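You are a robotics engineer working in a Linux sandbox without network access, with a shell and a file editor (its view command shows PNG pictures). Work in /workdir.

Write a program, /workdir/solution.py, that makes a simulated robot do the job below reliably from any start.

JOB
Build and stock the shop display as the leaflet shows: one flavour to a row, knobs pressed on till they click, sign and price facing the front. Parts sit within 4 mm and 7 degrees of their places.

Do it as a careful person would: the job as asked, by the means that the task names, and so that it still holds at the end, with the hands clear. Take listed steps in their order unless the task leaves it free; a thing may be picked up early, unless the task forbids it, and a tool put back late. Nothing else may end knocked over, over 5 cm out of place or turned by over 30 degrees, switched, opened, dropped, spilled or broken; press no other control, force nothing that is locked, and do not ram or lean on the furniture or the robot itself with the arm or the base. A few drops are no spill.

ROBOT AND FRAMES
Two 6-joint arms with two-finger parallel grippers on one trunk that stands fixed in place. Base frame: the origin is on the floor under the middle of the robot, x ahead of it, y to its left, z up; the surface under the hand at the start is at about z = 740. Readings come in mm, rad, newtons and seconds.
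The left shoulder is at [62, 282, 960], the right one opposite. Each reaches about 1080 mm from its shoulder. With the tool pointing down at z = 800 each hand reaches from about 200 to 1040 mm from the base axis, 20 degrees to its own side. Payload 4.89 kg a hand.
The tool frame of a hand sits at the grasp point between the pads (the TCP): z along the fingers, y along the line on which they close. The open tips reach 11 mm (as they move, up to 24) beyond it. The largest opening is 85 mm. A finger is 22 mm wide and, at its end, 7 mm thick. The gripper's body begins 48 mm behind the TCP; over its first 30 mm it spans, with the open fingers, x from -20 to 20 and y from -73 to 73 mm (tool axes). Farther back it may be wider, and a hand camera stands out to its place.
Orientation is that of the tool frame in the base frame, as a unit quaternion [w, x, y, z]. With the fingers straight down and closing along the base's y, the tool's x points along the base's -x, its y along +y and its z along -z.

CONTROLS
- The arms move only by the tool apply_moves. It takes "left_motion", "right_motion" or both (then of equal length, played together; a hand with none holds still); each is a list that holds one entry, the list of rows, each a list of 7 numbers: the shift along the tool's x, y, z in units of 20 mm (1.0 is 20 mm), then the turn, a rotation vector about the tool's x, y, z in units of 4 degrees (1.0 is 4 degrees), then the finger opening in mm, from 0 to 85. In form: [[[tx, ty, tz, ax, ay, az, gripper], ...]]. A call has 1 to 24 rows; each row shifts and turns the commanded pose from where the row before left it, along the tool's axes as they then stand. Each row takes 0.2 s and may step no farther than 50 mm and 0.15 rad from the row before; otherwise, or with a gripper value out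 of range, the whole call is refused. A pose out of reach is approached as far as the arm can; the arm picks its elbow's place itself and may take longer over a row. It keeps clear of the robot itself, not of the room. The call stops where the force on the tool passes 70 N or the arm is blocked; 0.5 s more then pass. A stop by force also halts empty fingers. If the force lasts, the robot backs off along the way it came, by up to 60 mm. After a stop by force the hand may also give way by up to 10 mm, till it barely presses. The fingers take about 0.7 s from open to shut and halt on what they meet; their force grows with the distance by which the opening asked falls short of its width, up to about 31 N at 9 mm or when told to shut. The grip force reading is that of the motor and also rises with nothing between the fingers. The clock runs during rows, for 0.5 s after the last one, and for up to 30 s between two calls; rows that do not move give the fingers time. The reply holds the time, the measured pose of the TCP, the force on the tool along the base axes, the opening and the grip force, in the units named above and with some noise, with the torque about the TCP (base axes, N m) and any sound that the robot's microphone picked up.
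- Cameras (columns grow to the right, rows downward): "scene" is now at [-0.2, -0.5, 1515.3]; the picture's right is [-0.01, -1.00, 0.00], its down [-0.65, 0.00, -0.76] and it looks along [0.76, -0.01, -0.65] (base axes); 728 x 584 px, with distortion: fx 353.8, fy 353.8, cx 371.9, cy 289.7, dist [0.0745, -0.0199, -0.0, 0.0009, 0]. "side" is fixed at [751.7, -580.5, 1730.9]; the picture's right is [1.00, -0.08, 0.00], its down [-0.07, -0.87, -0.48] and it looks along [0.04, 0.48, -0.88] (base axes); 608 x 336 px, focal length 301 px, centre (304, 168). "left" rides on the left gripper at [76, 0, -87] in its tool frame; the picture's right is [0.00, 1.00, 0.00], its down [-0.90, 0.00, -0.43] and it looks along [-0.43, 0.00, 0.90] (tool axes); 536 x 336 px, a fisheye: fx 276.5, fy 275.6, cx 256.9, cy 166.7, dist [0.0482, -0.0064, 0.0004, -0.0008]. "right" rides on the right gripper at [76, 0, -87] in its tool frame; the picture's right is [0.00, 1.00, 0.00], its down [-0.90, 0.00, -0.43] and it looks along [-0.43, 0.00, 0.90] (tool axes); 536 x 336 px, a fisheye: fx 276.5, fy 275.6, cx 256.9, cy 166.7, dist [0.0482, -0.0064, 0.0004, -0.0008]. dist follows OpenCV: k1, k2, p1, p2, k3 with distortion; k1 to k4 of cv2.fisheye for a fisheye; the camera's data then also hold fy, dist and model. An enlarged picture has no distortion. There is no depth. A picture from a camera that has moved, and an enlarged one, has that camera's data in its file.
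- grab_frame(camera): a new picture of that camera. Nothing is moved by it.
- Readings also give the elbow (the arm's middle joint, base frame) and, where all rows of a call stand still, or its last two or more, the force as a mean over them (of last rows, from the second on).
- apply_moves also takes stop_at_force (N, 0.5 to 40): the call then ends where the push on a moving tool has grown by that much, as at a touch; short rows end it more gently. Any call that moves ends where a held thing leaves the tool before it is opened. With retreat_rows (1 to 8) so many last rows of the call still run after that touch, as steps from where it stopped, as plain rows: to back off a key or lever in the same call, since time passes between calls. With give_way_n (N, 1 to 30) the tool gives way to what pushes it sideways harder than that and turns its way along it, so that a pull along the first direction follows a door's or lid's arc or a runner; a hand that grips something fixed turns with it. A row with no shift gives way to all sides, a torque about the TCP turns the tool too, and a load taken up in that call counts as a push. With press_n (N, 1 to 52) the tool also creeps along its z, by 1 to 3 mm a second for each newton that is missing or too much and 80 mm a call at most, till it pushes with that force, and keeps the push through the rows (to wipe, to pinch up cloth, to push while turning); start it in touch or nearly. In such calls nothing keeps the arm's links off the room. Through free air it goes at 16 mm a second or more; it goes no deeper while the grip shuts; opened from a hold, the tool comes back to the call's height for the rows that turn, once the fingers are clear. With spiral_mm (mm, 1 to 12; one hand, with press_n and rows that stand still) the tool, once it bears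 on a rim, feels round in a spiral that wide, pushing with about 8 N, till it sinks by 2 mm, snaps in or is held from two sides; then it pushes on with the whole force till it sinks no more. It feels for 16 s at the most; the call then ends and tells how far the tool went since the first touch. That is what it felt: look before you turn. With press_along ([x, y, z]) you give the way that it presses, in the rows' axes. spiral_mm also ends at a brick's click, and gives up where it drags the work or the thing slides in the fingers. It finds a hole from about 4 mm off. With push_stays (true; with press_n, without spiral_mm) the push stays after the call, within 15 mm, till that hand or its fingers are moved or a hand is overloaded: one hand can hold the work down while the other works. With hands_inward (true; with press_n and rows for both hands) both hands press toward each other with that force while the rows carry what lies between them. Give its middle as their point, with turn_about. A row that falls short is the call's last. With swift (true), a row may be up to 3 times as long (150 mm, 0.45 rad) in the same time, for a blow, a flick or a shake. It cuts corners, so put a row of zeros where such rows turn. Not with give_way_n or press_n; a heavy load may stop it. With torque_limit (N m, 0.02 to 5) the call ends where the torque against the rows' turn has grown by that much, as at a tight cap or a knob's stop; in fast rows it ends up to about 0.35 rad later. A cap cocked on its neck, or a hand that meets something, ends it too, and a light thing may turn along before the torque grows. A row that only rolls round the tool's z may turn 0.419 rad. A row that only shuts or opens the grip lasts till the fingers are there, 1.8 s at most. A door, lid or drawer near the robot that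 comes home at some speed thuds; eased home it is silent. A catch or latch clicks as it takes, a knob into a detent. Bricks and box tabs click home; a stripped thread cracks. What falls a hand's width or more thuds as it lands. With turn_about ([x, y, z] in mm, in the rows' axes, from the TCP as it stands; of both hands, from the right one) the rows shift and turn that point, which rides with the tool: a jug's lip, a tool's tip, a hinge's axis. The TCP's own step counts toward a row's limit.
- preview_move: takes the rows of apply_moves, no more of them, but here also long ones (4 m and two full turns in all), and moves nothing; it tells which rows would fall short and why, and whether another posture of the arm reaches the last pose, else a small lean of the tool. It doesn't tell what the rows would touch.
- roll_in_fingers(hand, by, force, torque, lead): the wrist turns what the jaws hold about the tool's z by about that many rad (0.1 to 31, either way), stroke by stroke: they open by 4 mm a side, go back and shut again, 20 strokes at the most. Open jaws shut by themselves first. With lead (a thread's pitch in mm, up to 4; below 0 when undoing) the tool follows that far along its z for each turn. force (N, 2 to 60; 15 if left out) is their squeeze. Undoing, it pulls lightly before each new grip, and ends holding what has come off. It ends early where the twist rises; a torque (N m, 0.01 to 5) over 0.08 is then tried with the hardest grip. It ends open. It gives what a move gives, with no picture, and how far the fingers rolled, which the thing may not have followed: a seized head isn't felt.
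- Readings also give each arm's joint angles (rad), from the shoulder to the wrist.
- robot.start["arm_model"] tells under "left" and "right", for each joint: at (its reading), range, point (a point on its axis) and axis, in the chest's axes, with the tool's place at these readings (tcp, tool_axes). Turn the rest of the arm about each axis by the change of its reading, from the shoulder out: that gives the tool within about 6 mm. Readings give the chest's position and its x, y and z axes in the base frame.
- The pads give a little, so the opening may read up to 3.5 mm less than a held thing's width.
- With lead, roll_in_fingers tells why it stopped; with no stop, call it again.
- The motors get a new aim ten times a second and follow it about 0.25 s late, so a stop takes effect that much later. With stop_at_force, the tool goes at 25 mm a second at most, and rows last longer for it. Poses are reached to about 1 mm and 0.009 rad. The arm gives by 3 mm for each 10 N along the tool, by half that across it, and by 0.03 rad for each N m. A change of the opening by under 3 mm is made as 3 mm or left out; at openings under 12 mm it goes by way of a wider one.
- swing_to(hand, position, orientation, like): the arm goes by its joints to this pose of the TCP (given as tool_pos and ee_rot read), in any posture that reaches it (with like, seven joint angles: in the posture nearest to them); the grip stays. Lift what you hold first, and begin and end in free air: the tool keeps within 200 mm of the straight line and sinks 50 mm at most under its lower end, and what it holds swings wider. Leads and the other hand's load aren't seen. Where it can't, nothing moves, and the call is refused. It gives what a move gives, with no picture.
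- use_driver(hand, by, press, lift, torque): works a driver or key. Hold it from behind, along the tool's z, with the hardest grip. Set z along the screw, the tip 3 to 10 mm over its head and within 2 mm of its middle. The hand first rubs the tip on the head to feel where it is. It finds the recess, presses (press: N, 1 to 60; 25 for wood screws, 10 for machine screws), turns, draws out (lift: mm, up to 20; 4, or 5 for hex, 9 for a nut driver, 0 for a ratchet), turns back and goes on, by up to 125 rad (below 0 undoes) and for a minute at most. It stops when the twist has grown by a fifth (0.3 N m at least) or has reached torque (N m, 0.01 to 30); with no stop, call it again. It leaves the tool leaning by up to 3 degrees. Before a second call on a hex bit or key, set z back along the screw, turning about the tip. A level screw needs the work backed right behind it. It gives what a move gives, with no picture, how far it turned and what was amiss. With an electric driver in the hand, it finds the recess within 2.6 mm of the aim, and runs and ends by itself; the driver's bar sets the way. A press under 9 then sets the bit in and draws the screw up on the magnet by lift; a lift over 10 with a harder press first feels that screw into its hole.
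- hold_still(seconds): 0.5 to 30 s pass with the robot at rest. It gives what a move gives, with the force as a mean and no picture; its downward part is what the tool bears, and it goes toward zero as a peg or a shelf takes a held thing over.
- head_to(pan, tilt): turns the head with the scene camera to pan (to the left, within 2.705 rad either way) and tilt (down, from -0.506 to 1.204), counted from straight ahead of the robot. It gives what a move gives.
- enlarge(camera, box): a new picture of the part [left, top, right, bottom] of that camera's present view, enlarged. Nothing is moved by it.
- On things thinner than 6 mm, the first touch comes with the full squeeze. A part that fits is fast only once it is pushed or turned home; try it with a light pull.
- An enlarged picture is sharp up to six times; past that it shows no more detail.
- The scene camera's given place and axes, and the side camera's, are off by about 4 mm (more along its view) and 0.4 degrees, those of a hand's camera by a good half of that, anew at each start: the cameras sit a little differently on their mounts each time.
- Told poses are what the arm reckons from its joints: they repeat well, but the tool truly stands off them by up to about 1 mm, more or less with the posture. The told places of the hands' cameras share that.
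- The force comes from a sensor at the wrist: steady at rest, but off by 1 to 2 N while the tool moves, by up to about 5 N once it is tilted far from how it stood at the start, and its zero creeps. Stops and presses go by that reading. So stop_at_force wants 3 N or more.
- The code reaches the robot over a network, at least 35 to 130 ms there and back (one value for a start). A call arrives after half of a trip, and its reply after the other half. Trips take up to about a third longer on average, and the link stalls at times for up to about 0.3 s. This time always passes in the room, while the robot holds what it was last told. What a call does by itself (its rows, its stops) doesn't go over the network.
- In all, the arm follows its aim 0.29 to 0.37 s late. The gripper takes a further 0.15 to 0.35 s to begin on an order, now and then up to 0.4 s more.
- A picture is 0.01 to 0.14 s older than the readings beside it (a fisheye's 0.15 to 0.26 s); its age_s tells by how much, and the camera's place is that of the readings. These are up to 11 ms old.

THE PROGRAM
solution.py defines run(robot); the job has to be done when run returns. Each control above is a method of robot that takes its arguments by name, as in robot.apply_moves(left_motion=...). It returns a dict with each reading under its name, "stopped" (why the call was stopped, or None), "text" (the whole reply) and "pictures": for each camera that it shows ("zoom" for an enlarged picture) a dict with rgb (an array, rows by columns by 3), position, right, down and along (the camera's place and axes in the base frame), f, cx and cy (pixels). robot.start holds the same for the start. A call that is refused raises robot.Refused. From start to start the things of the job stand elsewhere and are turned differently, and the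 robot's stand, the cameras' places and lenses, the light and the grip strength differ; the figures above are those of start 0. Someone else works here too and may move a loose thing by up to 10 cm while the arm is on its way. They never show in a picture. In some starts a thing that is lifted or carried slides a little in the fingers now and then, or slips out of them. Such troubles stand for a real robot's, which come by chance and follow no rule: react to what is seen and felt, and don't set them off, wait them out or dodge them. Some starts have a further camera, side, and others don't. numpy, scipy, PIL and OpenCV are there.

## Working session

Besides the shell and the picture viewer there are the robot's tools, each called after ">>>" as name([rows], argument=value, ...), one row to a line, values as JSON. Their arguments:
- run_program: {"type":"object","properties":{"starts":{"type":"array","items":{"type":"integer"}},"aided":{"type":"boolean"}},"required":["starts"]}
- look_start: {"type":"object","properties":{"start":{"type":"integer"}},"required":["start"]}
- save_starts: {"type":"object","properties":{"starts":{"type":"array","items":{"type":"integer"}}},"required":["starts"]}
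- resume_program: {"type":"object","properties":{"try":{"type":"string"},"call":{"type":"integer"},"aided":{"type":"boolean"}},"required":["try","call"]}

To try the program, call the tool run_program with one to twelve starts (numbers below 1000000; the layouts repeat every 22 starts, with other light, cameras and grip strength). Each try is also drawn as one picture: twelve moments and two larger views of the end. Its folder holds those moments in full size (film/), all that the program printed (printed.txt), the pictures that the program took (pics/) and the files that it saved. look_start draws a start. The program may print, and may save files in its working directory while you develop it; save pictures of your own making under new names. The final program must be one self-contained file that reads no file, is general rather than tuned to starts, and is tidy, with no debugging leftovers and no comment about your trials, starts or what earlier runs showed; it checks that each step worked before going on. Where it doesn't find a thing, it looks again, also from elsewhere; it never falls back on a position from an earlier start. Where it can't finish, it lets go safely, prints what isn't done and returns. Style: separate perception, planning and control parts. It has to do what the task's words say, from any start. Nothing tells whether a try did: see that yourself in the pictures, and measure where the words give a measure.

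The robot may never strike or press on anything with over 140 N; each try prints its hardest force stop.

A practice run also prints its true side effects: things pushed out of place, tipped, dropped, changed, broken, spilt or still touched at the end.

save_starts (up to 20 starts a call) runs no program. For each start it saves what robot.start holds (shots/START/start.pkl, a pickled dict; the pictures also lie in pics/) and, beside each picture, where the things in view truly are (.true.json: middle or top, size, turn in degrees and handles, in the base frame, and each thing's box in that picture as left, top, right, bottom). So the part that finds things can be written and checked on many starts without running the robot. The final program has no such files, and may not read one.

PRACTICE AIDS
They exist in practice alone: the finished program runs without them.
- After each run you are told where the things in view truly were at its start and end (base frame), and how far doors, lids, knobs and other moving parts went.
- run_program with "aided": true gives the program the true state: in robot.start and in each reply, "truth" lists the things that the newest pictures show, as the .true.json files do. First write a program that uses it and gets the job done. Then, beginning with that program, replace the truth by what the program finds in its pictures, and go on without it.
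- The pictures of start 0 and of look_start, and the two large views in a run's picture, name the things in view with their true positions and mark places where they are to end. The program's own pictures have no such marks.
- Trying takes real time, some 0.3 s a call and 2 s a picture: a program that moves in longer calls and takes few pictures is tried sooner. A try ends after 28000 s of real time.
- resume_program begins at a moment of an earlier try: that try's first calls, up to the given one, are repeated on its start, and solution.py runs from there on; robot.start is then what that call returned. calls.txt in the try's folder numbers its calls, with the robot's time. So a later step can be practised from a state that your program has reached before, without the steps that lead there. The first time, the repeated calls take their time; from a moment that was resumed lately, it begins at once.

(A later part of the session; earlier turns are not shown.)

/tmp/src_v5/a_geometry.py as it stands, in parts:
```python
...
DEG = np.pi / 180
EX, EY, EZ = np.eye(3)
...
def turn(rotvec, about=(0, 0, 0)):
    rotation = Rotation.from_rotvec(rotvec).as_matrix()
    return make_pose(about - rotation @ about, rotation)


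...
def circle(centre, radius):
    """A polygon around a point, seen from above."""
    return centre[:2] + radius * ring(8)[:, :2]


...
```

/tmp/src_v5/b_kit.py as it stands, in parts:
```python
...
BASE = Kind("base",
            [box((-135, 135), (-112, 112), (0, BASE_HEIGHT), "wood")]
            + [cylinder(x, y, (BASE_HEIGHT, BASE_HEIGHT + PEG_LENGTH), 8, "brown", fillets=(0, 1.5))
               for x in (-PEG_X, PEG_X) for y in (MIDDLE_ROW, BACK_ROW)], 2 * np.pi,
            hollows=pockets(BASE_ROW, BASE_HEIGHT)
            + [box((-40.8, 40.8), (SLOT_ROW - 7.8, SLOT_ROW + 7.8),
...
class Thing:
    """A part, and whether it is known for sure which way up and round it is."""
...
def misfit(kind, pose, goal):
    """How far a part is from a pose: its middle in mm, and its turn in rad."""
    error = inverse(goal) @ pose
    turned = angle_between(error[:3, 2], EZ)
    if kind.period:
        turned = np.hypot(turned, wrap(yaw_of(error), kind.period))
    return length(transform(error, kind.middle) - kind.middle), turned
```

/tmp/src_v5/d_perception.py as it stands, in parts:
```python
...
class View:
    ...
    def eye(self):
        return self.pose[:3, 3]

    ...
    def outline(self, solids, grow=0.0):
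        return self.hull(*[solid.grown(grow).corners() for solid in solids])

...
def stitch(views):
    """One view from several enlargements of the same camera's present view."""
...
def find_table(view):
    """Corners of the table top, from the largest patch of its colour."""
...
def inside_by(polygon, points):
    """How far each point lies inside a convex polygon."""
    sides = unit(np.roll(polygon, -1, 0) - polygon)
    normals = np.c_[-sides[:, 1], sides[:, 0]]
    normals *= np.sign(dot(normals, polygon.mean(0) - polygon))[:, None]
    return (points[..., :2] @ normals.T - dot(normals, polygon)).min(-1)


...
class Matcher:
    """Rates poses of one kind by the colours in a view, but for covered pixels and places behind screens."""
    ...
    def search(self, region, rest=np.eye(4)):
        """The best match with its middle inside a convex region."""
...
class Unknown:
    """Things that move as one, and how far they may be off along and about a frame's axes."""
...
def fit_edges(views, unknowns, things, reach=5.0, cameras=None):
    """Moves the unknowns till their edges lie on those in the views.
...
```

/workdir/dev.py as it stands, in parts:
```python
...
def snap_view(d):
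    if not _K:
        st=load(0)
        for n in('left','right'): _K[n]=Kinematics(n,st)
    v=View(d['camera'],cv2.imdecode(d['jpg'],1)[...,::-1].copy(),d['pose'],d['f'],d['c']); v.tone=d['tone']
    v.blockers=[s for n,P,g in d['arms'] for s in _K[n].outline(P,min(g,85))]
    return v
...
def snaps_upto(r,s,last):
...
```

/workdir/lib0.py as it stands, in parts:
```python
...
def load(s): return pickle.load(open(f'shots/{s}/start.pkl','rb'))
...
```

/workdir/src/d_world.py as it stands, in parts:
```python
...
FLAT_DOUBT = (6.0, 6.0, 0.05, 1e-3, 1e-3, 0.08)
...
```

```bash
cd /workdir && cat src/a_geometry.py; cat ed.py; cat dev.py | head -120
```

```text
"""Build and stock the shop display shown on the leaflet.

The file has five parts: geometry, models of the kit and the robot, perception,
planning and control.  Lengths are in mm and angles in rad; poses are 4 x 4 matrices.
"""
import itertools
from dataclasses import dataclass, replace
from functools import cached_property, lru_cache

import cv2
import numpy as np
from scipy.spatial.transform import Rotation

# ======================================================================================
# Geometry
# ======================================================================================

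DEG = np.pi / 180
EX, EY, EZ = np.eye(3)


def make_pose(position=(0, 0, 0), rotation=None):
    pose = np.eye(4)
    pose[:3, 3] = position
    if rotation is not None:
        pose[:3, :3] = rotation
    return pose


def shift(x=0.0, y=0.0, z=0.0):
    return make_pose((x, y, z))


def turn(rotvec, about=(0, 0, 0)):
    rotation = Rotation.from_rotvec(rotvec).as_matrix()
    return make_pose(about - rotation @ about, rotation)


def small_motion(steps):
    """Poses from rows of a shift and a rotation vector."""
    poses = np.tile(np.eye(4), steps.shape[:-1] + (1, 1))
    poses[..., :3, 3], poses[..., :3, :3] = steps[..., :3], Rotation.from_rotvec(steps[..., 3:]).as_matrix()
    return poses


def flat_pose(x, y, z, yaw):
    return shift(x, y, z) @ turn(EZ * yaw)


def raised(poses, height):
    return shift(z=height) @ poses


def inverse(pose):
    return np.linalg.inv(pose)


def transform(pose, points):
    """Points moved by one pose, or by each pose of a stack."""
    points = np.asarray(points, float)
    offset = pose[..., None, :3, 3] if pose.ndim > 2 else pose[:3, 3]
    return points @ np.swapaxes(pose[..., :3, :3], -1, -2) + offset


def rotvec_of(pose):
    return Rotation.from_matrix(pose[..., :3, :3]).as_rotvec()


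def yaw_of(pose):
    return np.arctan2(pose[..., 1, 0], pose[..., 0, 0])


def wrap(angle, period=2 * np.pi):
    return (angle + period / 2) % period - period / 2


def length(vectors):
    return np.linalg.norm(vectors, axis=-1)


def unit(vectors):
    return vectors / np.maximum(length(vectors)[..., None], 1e-9)


def dot(a, b):
    return np.sum(a * b, axis=-1)


def angle_between(a, b):
    return np.arctan2(length(np.cross(a, b)), dot(a, b))


def swing(a, b):
    """Rotation vector of the shortest turn from direction a to direction b."""
    return unit(np.cross(a, b)) * angle_between(a, b)


def spread(half, step):
    """Evenly spaced values from -half to half, no farther apart than step."""
    count = int(np.ceil(2 * half / step - 1e-6)) + 1
    return np.linspace(-half, half, count) if count > 1 else np.zeros(1)


def lattice(*axes):
    return np.stack(np.meshgrid(*axes, indexing="ij"), -1).reshape(-1, len(axes))


def ring(count):
    angles = (np.arange(count) + 0.5) * 2 * np.pi / count
    return np.stack([np.cos(angles), np.sin(angles), np.zeros(count)], -1)


def circle(centre, radius):
    """A polygon around a point, seen from above."""
    return centre[:2] + radius * ring(8)[:, :2]


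@dataclass(eq=False)
class Solid:
    """A box, or a cylinder along its own z."""
    pose: np.ndarray
    half: np.ndarray
    round: bool = False
    colours: tuple = ()
    fillets: tuple = (0.0, 0.0)

    def moved(self, pose):
        return Solid(pose @ self.pose, self.half, self.round, self.colours, self.fillets)

    def grown(self, margin):
        return Solid(self.pose, self.half + margin, self.round)

    def corners(self):
        if self.round:
            local = np.vstack([ring(12) + EZ, ring(12) - EZ])
        else:
            local = lattice(*[(-1, 1)] * 3)
        return transform(self.pose, local * self.half)

    def lowest(self):
        drops = np.abs(self.pose[2, :3]) * self.half
        return self.pose[2, 3] - drops[2] - (length(drops[:2]) if self.round else drops[:2].sum())

    def distance(self, points):
        gap = np.abs(transform(inverse(self.pose), points))
        if self.round:
            gap = np.stack([length(gap[:, :2]), gap[:, 2]], -1) - self.half[1:]
        else:
            gap = gap - self.half
        return length(np.maximum(gap, 0)) + np.minimum(gap.max(-1), 0)

    def hides(self, eye, points, grow=0.0):
        """Whether the solid, grown by a margin, lies between the eye and each point."""
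        back = inverse(self.pose)
        start = transform(back, eye)
        ray = transform(back, points) - start
        ray = np.where(np.abs(ray) < 1e-9, 1e-9, ray)
        half = self.half + grow
        low, high = (-half - start) / ray, (half - start) / ray
        enter, leave = np.minimum(low, high), np.maximum(low, high)
        if self.round:
            a, b = dot(ray[:, :2], ray[:, :2]), ray[:, :2] @ start[:2]
            square = b * b - a * (start[:2] @ start[:2] - half[0] ** 2)
            root = np.sqrt(np.maximum(square, 0))
            enter[:, 0], leave[:, 0] = (-b - root) / a, (-b + root) / a
        enter, leave = enter.max(-1), leave.min(-1)
        return (enter < leave) & (enter < 1) & (enter > 0)

    def spheres(self, spacing=1.7):
        """Rows of centre and radius that fill the solid, its corners included."""
        radius = self.half.min()
        step = max(spacing * radius, 6.0)
        centres = lattice(*[spread(half - radius, step) for half in self.half])
        if self.round:
            centres = centres[length(centres[:, :2]) <= self.half[0] - radius + 1e-6]
        corners = self.corners()
        return np.vstack([np.c_[transform(self.pose, centres), np.full(len(centres), radius)],
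                          np.c_[corners, np.zeros(len(corners))]])


def box(xs, ys, zs, *colours, fillet=0.0):
    spans = np.array([xs, ys, zs], float)
    return Solid(make_pose(spans.mean(1)), np.abs(spans[:, 1] - spans[:, 0]) / 2, False, colours,
                 (fillet, fillet))


def cylinder(x, y, zs, diameter, *colours, fillets=(0.0, 0.0)):
    half = np.array([diameter, diameter, zs[1] - zs[0]]) / 2
    return Solid(shift(x, y, np.mean(zs)), half, True, colours, fillets)


def bar(start, end, width, depth=None):
    """A cylinder from start to end or, given a depth, a box."""
    start, end = np.asarray(start, float), np.asarray(end, float)
    along = end - start
    pose = make_pose((start + end) / 2) @ turn(swing(EZ, along * np.sign(along[2] or 1)))
    return Solid(pose, np.array([width, depth or width, length(along)]) / 2, depth is None)


def hidden(solids, eye, points, grow=0.0):
    """Whether any of the solids lies between the eye and each point."""
    result = np.zeros(len(points), bool)
    rays = unit(points - eye)
    for solid in solids:
        middle = solid.pose[:3, 3] - eye
        reach = length(solid.half + grow)
        near = np.flatnonzero((middle @ middle - (rays @ middle) ** 2 < reach ** 2) & ~result)
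        if len(near):
            result[near] = solid.hides(eye, points[near], grow)
    return result


def clearance(solids, centres, radii, limit=30.0):
    """Least gap, up to limit, between the solids and each set of spheres in a stack."""
    count, size = centres.shape[:2]
    points, radii = centres.reshape(-1, 3), np.tile(radii, count)
    gaps = np.full(len(points), limit)
    bounds = [(corners.min(0) - 1, corners.max(0) + 1) for corners in (s.corners() for s in solids)]
    top = max((high[2] for _, high in bounds), default=-np.inf)
    low_ones = np.flatnonzero(points[:, 2] - radii < top + limit)
    points, radii = points[low_ones], radii[low_ones]
    x, y, z = points.T
    reach = radii + limit
    for solid, (low, high) in zip(solids, bounds):
        near = np.flatnonzero((y + reach > low[1]) & (y - reach < high[1]) & (x + reach > low[0])
                              & (x - reach < high[0]) & (z - reach < high[2]))
        if len(near):
            found = solid.distance(points[near]) - radii[near]
            gaps[low_ones[near]] = np.minimum(gaps[low_ones[near]], found)
    return gaps.reshape(count, size).min(1)
def sub(path, old, new):
    path='/workdir/src/'+path; s=open(path).read()
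    assert s.count(old)==1, (path, old, s.count(old))
    open(path,'w').write(s.replace(old,new))
def between(path, start, end, new):
    path='/workdir/src/'+path; s=open(path).read()
    assert s.count(start)==1, (path, start, s.count(start))
    a=s.index(start); b=s.index(end,a) if end else len(s)
    open(path,'w').write(s[:a]+new+s[b:])
A,B,C,D,W,P,F,G='a_geometry.py b_kit.py c_robot.py d_perception.py d_world.py e_planning.py f_control.py g_job.py'.split()
import glob,os,time,sys
for f in sorted(glob.glob('/workdir/src/[a-e]*.py')): exec(compile(open(f).read(),f,'exec'))
def note(*a): pass
def snapshot(v): pass
def delta(*a): return 0
from lib0 import load,truth,views,show
NAMES={'display base':BASE,'short post':SHORT_POST,'display shelf':SHELF,'tall post':TALL_POST,'header sign':SIGN,'price block':PRICE,'spiral cracker tub':BROWN_TUB,'macaroni tub':RED_TUB,'cheese stick tub':YELLOW_TUB}
def mkview(v,start):
    p=v['pic']; R=Rotation.from_matrix(np.c_[p['right'],p['down'],p['along']]).as_matrix()
    w=View(v['cam'],p['rgb'],make_pose(p['position'],R),p['f'],(p['cx'],p['cy']))
    w.blockers=[s for n,(P,g) in v['tools'].items() for s in Kinematics(n,start).outline(P,g)]
    return w
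def true_things(s):
    return [Thing(NAMES[t['name']],flat_pose(*t['centre'][:2],TABLE,t['yaw']*DEG)) for t in truth(s) if t['name'] in NAMES]
def draw(view,things,img=None):
    img=view.rgb.copy() if img is None else img
    for t in things:
        for s in t.solids():
            h=cv2.convexHull((view.project(s.corners())*8).astype(np.int32)); cv2.polylines(img,[h],True,(255,0,255),1,cv2.LINE_AA,3)
        a=view.project(transform(t.pose,[[0,0,t.kind.size[2]],[0,-25,t.kind.size[2]]]))
        if t.kind.period>4: cv2.line(img,*[tuple(int(q) for q in b) for b in a],(0,255,0),2)
    return img
def disc(c,r): return np.asarray(c)[:2]+r*ring(8)[:,:2]
def draw_edges(view,things,allthings=None,reach=1.5,k=2):
    img=cv2.resize(view.rgb,None,fx=k,fy=k,interpolation=cv2.INTER_CUBIC)
    for t in things:
        R=measure_edges(view,t,opaque_solids(allthings or things,t),reach)
        for r in R:
            p=((view.project(r[:3])+.5)*k-.5)*8; ok=abs(r[6])<3*np.hypot(.4*r[7],.12)
            cv2.circle(img,(int(p[0]),int(p[1])),9,(255,255,255) if r[8]<.2 else (0,255,0) if ok else (255,0,255),-1,cv2.LINE_AA,3)
    return img
def calibrated(s):
    st=load(s); L=views(s); V=[mkview(v,st) for v in L]
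    w=stitch(V[:3]); w.blockers=V[0].blockers; tab=find_table(w)
    B=[v for v,l in zip(V,L) if l['tag']=='base']; O=[v for v,l in zip(V,L) if l['tag']=='over']
    T=true_things(s); b=[t for t in T if t.kind is BASE][0]
    flat=(20,20,.01,1e-4,1e-4,.2)
    m=Matcher(w,BASE,w.outline(w.blockers,10)).search(disc(b.pose[:2,3],40))
    b0=Thing(BASE,m.pose); fit_edges([w],[Unknown([b0],b0.pose,flat)],[b0],6)
    w.pose=b.pose@inverse(b0.pose)@w.pose; told={v.camera:v.pose for v in B}; hand=(2.5,2.5,3,.005,.005,.005)
    fit_edges(B+[w],[Unknown([b],b.pose,flat)],[b],10,dict(left=hand,right=hand,scene=(20,20,20,.02,.02,.02)))
    new={v.camera:v.pose for v in B}
    for v in O: v.pose=v.pose@inverse(told[v.camera])@new[v.camera]
    return T,w,B,O,tab
def regress(kind,rows):
    R=np.vstack(rows); R=R[(R[:,8]>.5)&(np.abs(R[:,6])<2)]; parts=list(kind.solids)+list(kind.hollows)
    for i,p in enumerate(parts):
        r=R[R[:,9]==i]
        if len(r)<20: continue
        q=r[:,:3]-p.pose[:3,3]; n=r[:,3:6]; hollow=i>=len(kind.solids)
        top=q[:,2]>p.half[2]-max(p.fillets)-.3; bot=q[:,2]<-p.half[2]+max(p.fillets)+.3
        if p.round: A=np.c_[n[:,:2],dot(n[:,:2],unit(q[:,:2])),n[:,2]*top,n[:,2]*bot]; lab='dx dy dr top bot'
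        else: A=np.c_[n[:,:2],n[:,:2]*np.sign(q[:,:2])*(np.abs(q[:,:2])>p.half[:2]-1),n[:,2]*top,n[:,2]*bot]; lab='dx dy hx hy top bot'
        w=np.ones(len(r))
        for _ in range(8):
            x=np.linalg.solve(A.T@(A*w[:,None])+.3*np.eye(A.shape[1]),A.T@(w*r[:,6])); e=r[:,6]-A@x; w=1/(1+(e/.25)**2)
        print(kind.name,i,p.pose[:2,3],len(r),' '.join('%s %.2f'%z for z in zip(lab.split(),x)),'mad %.2f'%np.median(np.abs(e)))
def local_rows(view,t,T,reach=2):
    R=measure_edges(view,t,opaque_solids(T,t),reach); R[:,:3]=transform(inverse(t.pose),R[:,:3]); R[:,3:6]=R[:,3:6]@t.pose[:3,:3]; return R
import pickle
KINDS={k.name:k for k in KIT}
def run_dir(r,s=None):
    return sorted(glob.glob('/workdir/runs/%03d_start%s'%(r,'*' if s is None else s)))[0]
def snaps(r,s=None):
    out={}
    with open(run_dir(r,s)+'/snaps.pkl','rb') as f:
        while True:
            try: d=pickle.load(f)
            except EOFError: break
            out[d['n']]=d
    return out
_K={}
def snap_view(d):
    if not _K:
        st=load(0)
        for n in('left','right'): _K[n]=Kinematics(n,st)
    v=View(d['camera'],cv2.imdecode(d['jpg'],1)[...,::-1].copy(),d['pose'],d['f'],d['c']); v.tone=d['tone']
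    v.blockers=[s for n,P,g in d['arms'] for s in _K[n].outline(P,min(g,85))]
    return v
def snap_world(d):
    W=World(); W.table=d['table']; W.things=[Thing(KINDS[n],p) for n,p in d['things']]
    W.held=None if d['held'] is None else W.things[d['held']]
    for p,i in zip(W.places,d['fitted']): p.thing=None if i is None else W.things[i]
    return W
def snaps_upto(r,s,last):
    out={}
    with open(run_dir(r,s)+'/snaps.pkl','rb') as f:
        while True:
            try: d=pickle.load(f)
            except EOFError: break
            if d['n']>last: break
            out[d['n']]=d
    return out
def crop(S,n,kind,m=None,k=3,half=None):
    v=snap_view(S[n]); W=snap_world(S[m or n]); t=min((t for t in W.things if t.kind is kind),key=lambda t:length(t.middle()-v.eye))
    e=draw_edges(v,[t],W.things,1.5,k); p=(v.project(t.middle())*k).astype(int); r=int(k*(half or .75*kind.size.max())*v.focal/length(t.middle()-v.eye))
    return np.clip(e[max(p[1]-r,0):p[1]+r,max(p[0]-r,0):p[0]+r]*1.5,0,255).astype(np.uint8)
```

```bash
cd /workdir && cat exp/jobsim.py; ls worlds | head -30; python3 - <<'E'
from dev import *
import pickle,glob
for f in sorted(glob.glob('worlds/*'))[:30]:
    d=pickle.load(open(f,'rb'))
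    t=d['table'] if isinstance(d,dict) else d
    print(f, np.round(t.min(0)), np.round(t.max(0)))
E
```

```text
# jobsim.py a b : the job's planning on made-up layouts a..b-1 (below 22: the real ones), no robot
import sys,glob,time,pickle,os
for f in sorted(glob.glob('/workdir/src/[a-g]*.py')): exec(compile(open(f).read(),f,'exec'))
def note(*a): pass
from lib0 import load
K={k.name:k for k in KIT}; ST=load(0)
R={'shelf':((646,869),(-436,-291)),'header sign':((924,1046),(-355,-281)),'tub':((625,1075),(47,533)),'price block':((622,810),(-9,351)),
   'post':((615,1117),(-544,60)),'knob':((624,800),(-240,60))}
def layout(n):
    tab,L=pickle.load(open('/workdir/worlds/world%d.pkl'%(n%22),'rb')); things=[Thing(K[k],p) for k,p in L]
    if n<22: return tab,things
    rng=np.random.default_rng(n); y0=tab.mean(0)[1]; dx=tab.min(0)[0]-602
    out=[t for t in things if t.kind in (BASE,LEAFLET)]
    for t in sorted((t for t in things if t.kind not in (BASE,LEAFLET)),key=lambda t:-t.kind.size.max()):
        r=R.get(t.kind.name) or R[t.kind.name.split()[-1]]; obs=solids_of(out)
        for i in range(3000):
            yaw=-np.pi/2+rng.uniform(-.2,.2) if t.kind in(SHELF,SIGN) else rng.uniform(-3.14,3.14)
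            p=flat_pose(rng.uniform(*r[0])+dx*rng.uniform(),y0+rng.uniform(*r[1]),TABLE,yaw)
            g=min(part_gaps(t.kind,raised(p,h)[None],obs,60.)[0] for h in (0,70,-70,140))
            if length(p[:2,3]-(62,282*np.sign(p[1,3])))<1050 and g>(30 if t.kind in TUBS else 20)-i/300 and inside_by(tab,transform(p,t.kind.corners)).min()>3: break
        t.pose=p; out.append(t)
    return tab,out
class Rb:
    start=ST
    class Refused(Exception): pass
def sim(n,world=None):
    job=Job(Rb); W=job.world; out=[]; t0=time.time(); job.calibrated=True
    if world: W.table,W.things,W.steps,W.places=world.table,world.things,world.steps,world.places
    else: W.table,W.things=layout(n)
    for a in job.arms:
        a.pose=a.command=parking_pose(a)
        def travel(w,a=a):
            a.pose=a.command=tool_poses(w[-1])
            if a.load: a.load.pose=a.pose@a.hold
        a.travel=travel
    S,H=job.scout,job.handler
    def carry(t):
        job.planner.tried.append((t.arm,t.grip))
        a=t.arm; lift=lift_height(t.thing.kind); a.opening=a.gap=min(t.grip.width+t.spare_opening,85)
        S.go(a,raised(t.start@t.grip.tool,lift)); a.gap=t.grip.width; a.opening=0; job.planner.tried.clear()
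        if t.thing.kind is BASE: W.move_display(t.end); a.pose=a.command=raised(t.end@t.grip.tool,lift); return
        before=t.thing.pose; a.take(t.thing,inverse(t.grip.tool)); W.held=t.thing
        try: S.go(a,raised(t.end@t.grip.tool,lift))
        except Trouble: t.thing.pose=before; raise
        finally: a.load=W.held=None
        t.thing.pose=t.end; a.gap=a.opening=t.grip.width+6
    def aside(t): carry(t); job.planner.moved_aside.append(t.thing); out.append('~'+t.thing.kind.name.replace(' ','')[:7])
    def fit(t,p): carry(t); p.thing=t.thing; p.clicked=True; out.append('.' if t.cost<11 else '(%s %.0f)'%(p.name,t.cost))
    job.put_aside=aside; H.fit=fit; H.slide_base=lambda t:(carry(t),out.append('B'))
    def chk(): job.checked=True
    job.check_display=chk; S.inspect=lambda t:setattr(t,'sure',True); job.recover=lambda n:out.append('!'+str(job.last_setback))
    job.PATIENCE=int(os.environ.get('PAT',12)); job.work()
    print(n,'ok' if job.checked else 'FAIL','%.0fs'%(time.time()-t0),' '.join(out).replace('. ','.')[:400],flush=True)
    if not job.checked: pickle.dump(dict(table=W.table,things=[(t.kind.name,t.pose) for t in W.things],held=None,fitted=[W.things.index(p.thing) if p.thing else None for p in W.places]),open('/tmp/fail%d.pkl'%n,'wb'))
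    return job
if __name__=='__main__':
    for n in (range(int(sys.argv[1]),int(sys.argv[2])) if sys.argv[1]!='l' else map(int,sys.argv[2:])): sim(n)
world0.pkl
world1.pkl
world10.pkl
world11.pkl
world12.pkl
world13.pkl
world14.pkl
world15.pkl
world16.pkl
world17.pkl
world18.pkl
world19.pkl
world2.pkl
world20.pkl
world21.pkl
world3.pkl
world4.pkl
world5.pkl
world6.pkl
world7.pkl
world8.pkl
world9.pklTraceback (most recent call last):
  File "<stdin>", line 6, in <module>
AttributeError: 'tuple' object has no attribute 'min'
```

```bash
cd /workdir && python3 - <<'E'
from dev import *
import pickle,glob
for n in range(22):
    t,L=pickle.load(open('worlds/world%d.pkl'%n,'rb'))
    m=[(k,inside_by(t,p[:2,3])) for k,p in L if k not in('base','leaflet')]
    print(n, np.round(t.min(0)), np.round(t.max(0)), sorted(int(b) for a,b in m)[:6])
E
```

```text
0 [ 604. -660.] [1312.  556.] [5, 9, 34, 66, 77, 81]
1 [ 602. -752.] [1297.  449.] [20, 25, 54, 55, 57, 64]
2 [ 602. -751.] [1296.  454.] [-3, 64, 68, 75, 76, 82]
3 [ 601. -754.] [1299.  451.] [38, 41, 44, 60, 67, 69]
4 [ 603. -651.] [1296.  550.] [17, 34, 35, 38, 61, 89]
5 [ 610. -745.] [1305.  452.] [22, 51, 53, 54, 56, 59]
6 [ 653. -602.] [1346.  599.] [15, 35, 41, 49, 59, 65]
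7 [ 610. -755.] [1308.  452.] [32, 34, 54, 57, 67, 70]
8 [ 604. -643.] [1295.  559.] [32, 48, 52, 66, 69, 85]
9 [ 602. -702.] [1296.  501.] [19, 21, 51, 60, 60, 69]
10 [ 602. -749.] [1296.  453.] [27, 43, 48, 50, 66, 72]
11 [ 608. -648.] [1315.  560.] [41, 42, 63, 83, 87, 90]
12 [ 602. -656.] [1302.  545.] [31, 41, 42, 53, 58, 91]
13 [ 596. -595.] [1291.  610.] [30, 69, 76, 80, 89, 98]
14 [ 603. -650.] [1296.  552.] [24, 35, 36, 43, 59, 62]
15 [ 595. -603.] [1289.  603.] [13, 52, 70, 75, 76, 89]
16 [ 601. -652.] [1297.  551.] [24, 24, 33, 79, 90, 100]
17 [ 610. -592.] [1310.  616.] [0, 31, 39, 46, 66, 67]
18 [ 603. -702.] [1296.  500.] [41, 54, 63, 85, 85, 95]
19 [ 602. -752.] [1296.  451.] [49, 53, 55, 72, 74, 96]
20 [ 601. -701.] [1295.  500.] [23, 50, 55, 56, 68, 76]
21 [ 597. -607.] [1302.  600.] [62, 71, 73, 87, 88, 91]
```

```bash
cd /workdir && for d in runs/019_* runs/020_* runs/021_* runs/022_* runs/023_* runs/024_* runs/018_*; do grep -E "INJECTED|slipped|identified [a-z]" $d/log.txt | awk -v d=$d '/INJECTED|slipped/{n=3} n>0{print d, $0; n--}' | cut -c6-110; done | head -120
```

```text
019_start2 72 INJECTED price block [684.5, -147.7, 869.5]
019_start2 76 TROUBLE the price block slipped in the fingers
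019_start2 106 INJECTED header sign [908.2, -456.9, 943.8]
019_start2 110 TROUBLE the header sign slipped in the fingers
019_start2 136 INJECTED yellow tub [811.2, 131.6, 929.9]
019_start2 140 TROUBLE the yellow tub slipped in the fingers
019_start2 161 INJECTED yellow tub [741.3, 61.1, 923.2]
019_start2 165 TROUBLE the yellow tub slipped in the fingers
019_start2 187 INJECTED yellow tub [825.9, 341.4, 933.5]
019_start2 191 TROUBLE the yellow tub slipped in the fingers
019_start2 210 TROUBLE the red tub slipped in the fingers
019_start2 229 INJECTED red tub [754.9, 312.8, 881.7]
019_start2 233 TROUBLE the red tub slipped in the fingers
019_start2 266 INJECTED brown tub [671.4, -37.1, 920.2]
019_start2 270 TROUBLE the brown tub slipped in the fingers
019_start2 301 INJECTED brown tub [840.1, 215.5, 906.3]
019_start2 305 TROUBLE the brown tub slipped in the fingers
019_start2 324 INJECTED brown tub [865.6, 117.3, 927.5]
019_start2 328 TROUBLE the brown tub slipped in the fingers
019_start2 356 INJECTED tall post [893.8, -385.8, 894.6]
019_start2 360 TROUBLE the tall post slipped in the fingers
019_start2 382 INJECTED tall post [825.5, -400.5, 898.6]
019_start2 386 TROUBLE the tall post slipped in the fingers
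019_start2 406 INJECTED short post [853.1, -344.9, 882.8]
019_start2 410 TROUBLE the short post slipped in the fingers
019_start2 433 INJECTED short post [759.3, -526.1, 893.4]
019_start2 437 TROUBLE the short post slipped in the fingers
019_start2 458 INJECTED knob [686.0, -275.5, 918.2]
019_start2 461 TROUBLE the knob slipped in the fingers
019_start2 481 INJECTED knob [782.5, -344.3, 917.1]
019_start2 485 TROUBLE the knob slipped in the fingers
019_start5 77 INJECTED price block [726.8, -122.6, 865.0]
019_start5 81 TROUBLE the price block slipped in the fingers
019_start5 107 INJECTED header sign [909.9, -457.3, 989.7]
019_start5 111 TROUBLE the header sign slipped in the fingers
019_start5 139 INJECTED yellow tub [866.7, -640.0, 882.5]
019_start5 143 TROUBLE the yellow tub slipped in the fingers
019_start5 172 INJECTED yellow tub [712.4, 18.5, 941.6]
019_start5 176 TROUBLE the yellow tub slipped in the fingers
019_start5 198 INJECTED yellow tub [783.2, 282.7, 931.6]
019_start5 202 TROUBLE the yellow tub slipped in the fingers
019_start5 222 INJECTED red tub [782.5, 159.1, 919.3]
019_start5 226 TROUBLE the red tub slipped in the fingers
019_start5 248 INJECTED red tub [698.5, 213.9, 916.1]
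019_start5 252 TROUBLE the red tub slipped in the fingers
019_start5 272 INJECTED red tub [865.8, 228.1, 899.1]
019_start5 276 TROUBLE the red tub slipped in the fingers
019_start5 297 INJECTED brown tub [726.8, 340.4, 929.1]
019_start5 301 TROUBLE the brown tub slipped in the fingers
019_start5 323 INJECTED brown tub [797.3, 89.2, 918.7]
019_start5 327 TROUBLE the brown tub slipped in the fingers
019_start5 348 INJECTED brown tub [850.8, 324.5, 875.5]
019_start5 352 TROUBLE the brown tub slipped in the fingers
019_start5 379 INJECTED tall post [781.5, -667.8, 911.2]
019_start5 383 TROUBLE the tall post slipped in the fingers
019_start5 405 INJECTED tall post [879.4, -457.9, 914.0]
019_start5 409 TROUBLE the tall post slipped in the fingers
019_start5 430 INJECTED short post [713.1, -136.0, 914.8]
019_start5 434 TROUBLE the short post slipped in the fingers
019_start5 455 INJECTED short post [863.6, -387.5, 870.1]
019_start5 459 TROUBLE the short post slipped in the fingers
019_start5 480 INJECTED knob [715.0, -220.0, 900.8]
019_start5 484 TROUBLE the knob slipped in the fingers
019_start5 504 INJECTED knob [700.4, -290.0, 881.2]
019_start5 508 TROUBLE the knob slipped in the fingers
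019_start7 83 INJECTED price block [684.2, -133.0, 897.7]
019_start7 87 TROUBLE the price block slipped in the fingers
019_start7 116 INJECTED header sign [865.5, -412.3, 948.6]
019_start7 119 TROUBLE the header sign slipped in the fingers
019_start7 146 INJECTED yellow tub [767.8, 188.4, 907.7]
019_start7 150 TROUBLE the yellow tub slipped in the fingers
019_start7 170 INJECTED yellow tub [810.8, 272.6, 886.2]
019_start7 174 TROUBLE the yellow tub slipped in the fingers
019_start7 197 INJECTED yellow tub [777.2, 64.8, 918.1]
019_start7 201 TROUBLE the yellow tub slipped in the fingers
019_start7 222 INJECTED red tub [698.2, 258.4, 913.6]
019_start7 226 TROUBLE the red tub slipped in the fingers
019_start7 246 INJECTED red tub [740.4, 356.8, 924.4]
019_start7 250 TROUBLE the red tub slipped in the fingers
019_start7 270 INJECTED red tub [893.3, 329.6, 896.4]
019_start7 274 TROUBLE the red tub slipped in the fingers
019_start7 304 INJECTED brown tub [686.6, 20.5, 904.8]
019_start7 308 TROUBLE the brown tub slipped in the fingers
019_start7 337 INJECTED brown tub [840.5, 174.0, 915.0]
019_start7 342 TROUBLE the brown tub slipped in the fingers
019_start7 364 INJECTED brown tub [807.6, 273.6, 945.7]
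019_start7 368 TROUBLE the brown tub slipped in the fingers
019_start7 397 INJECTED tall post [888.9, -340.8, 918.5]
019_start7 401 TROUBLE the tall post slipped in the fingers
019_start7 421 INJECTED tall post [899.9, -487.9, 949.0]
019_start7 425 TROUBLE the tall post slipped in the fingers
019_start7 455 INJECTED short post [909.8, -567.7, 897.8]
019_start7 460 TROUBLE the short post slipped in the fingers
019_start7 480 INJECTED knob [684.0, -231.3, 865.7]
019_start7 484 TROUBLE the knob slipped in the fingers
019_start7 505 INJECTED knob [752.6, -341.4, 928.1]
019_start7 508 TROUBLE the knob slipped in the fingers
021_start2 113 INJECTED knob [741.0, -398.7, 858.2]
021_start2 117 TROUBLE the knob slipped in the fingers
021_start2 138 identified knob up 1.00 [728.0 -366.7 754.0]
021_start2 160 INJECTED price block [755.6, -512.9, 841.4]
021_start2 164 TROUBLE the price block slipped in the fingers
021_start2 186 identified price block up 1.00 [756.0 -511.9 756.0]
021_start2 261 INJECTED tall post [813.4, -253.8, 873.3]
021_start2 266 TROUBLE the tall post slipped in the fingers
021_start2 288 identified tall post up 0.99 [799.3 -266.6 802.9]
021_start2 409 INJECTED short post [774.2, -294.0, 936.4]
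021_start2 414 TROUBLE the short post slipped in the fingers
021_start2 436 identified short post up 0.02 [808.9 -221.9 773.1]
021_start2 478 identified short post up -0.01 [855.1 -330.6 752.6]
021_start2 495 INJECTED short post [811.2, -337.8, 839.0]
021_start2 500 TROUBLE the short post slipped in the fingers
021_start2 521 identified short post up 0.01 [808.7 -356.1 753.9]
021_start2 564 identified short post up 0.01 [659.5 -679.4 753.3]
021_start2 1011 INJECTED red tub [805.2, 301.0, 907.2]
021_start2 1017 TROUBLE the red tub slipped in the fingers
021_start2 1039 identified red tub up 0.07 [928.7 242.2 764.8]
021_start2 1059 INJECTED red tub [916.3, 246.5, 836.5]
021_start2 1064 TROUBLE the red tub slipped in the fingers
021_start4 293 INJECTED tall post [869.2, -382.1, 852.7]
```

```bash
cd /workdir && cat > exp/calib.py <<'E'
import sys
from dev import *
UN=(30.,30.,20.,0.01,0.01,0.15)
def sight(view,region,doubt,reach):
    m=Matcher(view,BASE,view.outline(view.blockers,3.)).search(region)
    out=[]
    if m.pose is None: return m,[(0,np.eye(4))]*2
    for a in (0,np.pi):
        t=Thing(BASE,m.pose@turn(EZ*a)); u=Unknown([t],t.pose,doubt); fit_edges([view],[u],[t],reach); out.append((u.agreement,t.pose))
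    return m,out
for d in sorted(glob.glob('runs/02[234]_*')):
    r,s=int(d[5:8]),int(d.split('start')[1])
    S=snaps_upto(r,s,45); ks=sorted(S)
    tiles=[snap_view(S[k]) for k in ks[:3]]; w=stitch(tiles); w.blockers=tiles[0].blockers
    if w.tone is None: w.tone=tiles[0].tone
    tab=find_table(w); m,o=sight(w,tab,UN,8.)
    p=max(o,key=lambda x:x[0])[1]
    line='%d %d head %.2f/%.2f ag %.2f %.2f %s'%(r,s,m.score,m.share,o[0][0],o[1][0],np.round(p[:3,3]))
    hs=[k for k in ks if S[k]['camera']!='scene'][:6]
    for k in hs[1:2]+hs[4:5]:
        v=snap_view(S[k]); m2,o2=sight(v,circle(p[:,3],50),FLAT_DOUBT,6.)
        q=max(o2,key=lambda x:x[0])[1]
        line+=' | %.2f/%.2f %.2f %.2f %s %.0f'%(m2.score,m2.share,o2[0][0],o2[1][0],np.round(q[:2,3]-p[:2,3]),misfit(BASE,p,q)[1]/DEG)
    print(line,flush=True)
E
python3 exp/calib.py 2>&1 | tail -40
```

```text
22 202 head 0.84/1.00 ag 0.86 0.54 [862. -49. 732.] | 0.87/1.00 0.70 0.20 [-10.  -7.] 0 | 0.88/1.00 0.60 0.17 [-11.  -7.] 0
22 203 head 0.88/1.00 ag 0.88 0.58 [ 888. -133.  738.] | 0.83/1.00 0.52 0.41 [-10.  -4.] 0 | 0.87/1.00 0.53 0.10 [-9. -4.] 0
22 204 head 0.85/1.00 ag 0.88 0.54 [870. -15. 736.] | 0.89/1.00 1.00 0.63 [-1.  8.] 0 | 0.82/1.00 0.51 0.09 [4. 8.] 0
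22 205 head 0.86/1.00 ag 0.86 0.57 [ 846. -151.  743.] | 0.85/1.00 0.62 0.17 [-9. -1.] 0 | 0.91/1.00 1.00 0.62 [-8.  1.] 0
22 206 head 0.87/1.00 ag 0.89 0.55 [882. -39. 740.] | 0.86/1.00 1.00 0.63 [-5. -9.] 0 | 0.92/1.00 1.00 0.61 [-3. -7.] 0
22 207 head 0.86/1.00 ag 0.88 0.55 [847. -90. 740.] | 0.87/1.00 0.90 0.58 [-3. -9.] 0 | 0.88/1.00 0.65 0.34 [-5. -6.] 0
22 208 head 0.79/1.00 ag 0.89 0.55 [ 824. -128.  732.] | 0.86/1.00 0.98 0.61 [0. 5.] 0 | 0.89/1.00 0.98 0.63 [-5.  3.] 0
22 209 head 0.88/1.00 ag 0.89 0.57 [886. -43. 741.] | 0.87/1.00 0.70 0.18 [-9.  0.] 0 | 0.89/1.00 0.98 0.63 [-11.  -5.] 1
22 210 head 0.89/1.00 ag 0.88 0.57 [844.  -5. 737.] | 0.89/1.00 0.88 0.54 [-6.  1.] 0 | 0.86/1.00 0.55 0.14 [-5.  5.] 1
22 211 head 0.87/1.00 ag 0.88 0.55 [832.  -9. 740.] | 0.87/1.00 1.00 0.64 [ 9. -6.] 1 | 0.91/1.00 0.94 0.62 [ 4. -6.] 0
23 212 head 0.86/1.00 ag 0.90 0.55 [850. -69. 745.] | 0.88/1.00 0.99 0.60 [0. 3.] 0 | 0.90/1.00 0.99 0.64 [2. 2.] 0
23 213 head 0.86/1.00 ag 0.88 0.56 [863.  -4. 741.] | 0.85/1.00 1.00 0.65 [7. 2.] 0 | 0.87/1.00 0.78 0.43 [ 6. -2.] 0
23 214 head 0.80/1.00 ag 0.89 0.57 [864. -37. 734.] | 0.86/1.00 0.99 0.64 [-2. -5.] 0 | 0.81/1.00 0.51 0.10 [ 1. -2.] 0
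23 215 head 0.88/1.00 ag 0.89 0.56 [832.  10. 744.] | 0.84/1.00 0.53 0.15 [ -5. -10.] 1 | 0.91/0.99 0.91 0.60 [ -3. -14.] 0
23 216 head 0.76/1.00 ag 0.87 0.58 [ 867. -122.  730.] | 0.85/1.00 0.67 0.43 [-2. 10.] 0 | 0.91/1.00 1.00 0.62 [1. 3.] 0
23 217 head 0.87/1.00 ag 0.88 0.57 [ 845. -142.  748.] | 0.87/1.00 1.00 0.62 [-4. -5.] 0 | 0.91/1.00 0.99 0.64 [-6. -7.] 0
23 218 head 0.83/1.00 ag 0.90 0.56 [842. -78. 736.] | 0.87/1.00 0.57 0.11 [ 5. -1.] 0 | 0.91/1.00 1.00 0.64 [8. 0.] 0
23 219 head 0.83/1.00 ag 0.89 0.55 [864.  -4. 738.] | 0.84/1.00 0.99 0.62 [-2.  1.] 1 | 0.87/1.00 0.85 0.49 [-1.  2.] 1
23 220 head 0.89/1.00 ag 0.89 0.55 [859. -68. 746.] | 0.87/1.00 1.00 0.62 [-1.  0.] 1 | 0.93/1.00 1.00 0.61 [-6.  1.] 1
23 221 head 0.86/1.00 ag 0.88 0.57 [ 824. -140.  743.] | 0.89/1.00 0.75 0.38 [-1.  2.] 0 | 0.89/1.00 0.99 0.68 [ 0. -3.] 0
24 222 head 0.87/1.00 ag 0.89 0.59 [ 843. -153.  746.] | 0.85/1.00 0.59 0.15 [-4.  2.] 0 | 0.91/1.00 0.99 0.61 [-5.  4.] 0
24 223 head 0.84/1.00 ag 0.90 0.62 [ 863. -129.  744.] | 0.87/0.99 0.97 0.60 [1. 3.] 0 | 0.90/0.99 1.00 0.63 [-1.  5.] 0
24 224 head 0.84/1.00 ag 0.87 0.57 [845. -50. 744.] | 0.87/1.00 0.97 0.60 [ 6. -4.] 0 | 0.90/1.00 0.99 0.65 [ 8. -7.] 0
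24 225 head 0.85/1.00 ag 0.88 0.58 [ 877. -142.  747.] | 0.84/1.00 0.96 0.57 [0. 8.] 0 | 0.91/1.00 0.95 0.60 [-1.  6.] 1
24 226 head 0.87/1.00 ag 0.89 0.55 [873.  -8. 742.] | 0.82/1.00 0.82 0.55 [-4.  2.] 0 | 0.89/1.00 0.99 0.63 [-0. -1.] 0
24 227 head 0.83/1.00 ag 0.86 0.57 [ 846. -148.  733.] | 0.85/1.00 0.68 0.30 [-6. -1.] 0 | 0.92/1.00 1.00 0.62 [-7. -1.] 0
24 228 head 0.88/1.00 ag 0.90 0.57 [882. -47. 748.] | 0.89/1.00 0.99 0.60 [-2. -2.] 0 | 0.91/1.00 1.00 0.62 [-6. -1.] 0
24 229 head 0.85/1.00 ag 0.88 0.58 [858. -91. 743.] | 0.82/1.00 0.52 0.11 [-11.  -9.] 0 | 0.89/1.00 0.73 0.34 [-14.  -5.] 1
24 230 head 0.84/1.00 ag 0.88 0.58 [ 819. -124.  742.] | 0.88/1.00 0.99 0.63 [-1.  1.] 0 | 0.79/1.00 0.48 0.24 [3. 1.] 0
24 231 head 0.81/1.00 ag 0.89 0.55 [893. -46. 751.]
24 232 head 0.84/1.00 ag 0.88 0.60 [833.   6. 736.] | 0.88/1.00 1.00 0.62 [ 4. -8.] 0 | 0.83/1.00 0.52 0.12 [ 6. -5.] 1
24 235 head 0.84/1.00 ag 0.88 0.57 [873.  -1. 740.] | 0.88/1.00 1.00 0.62 [-3. -2.] 0 | 0.90/1.00 1.00 0.61 [-3. -4.] 0
```

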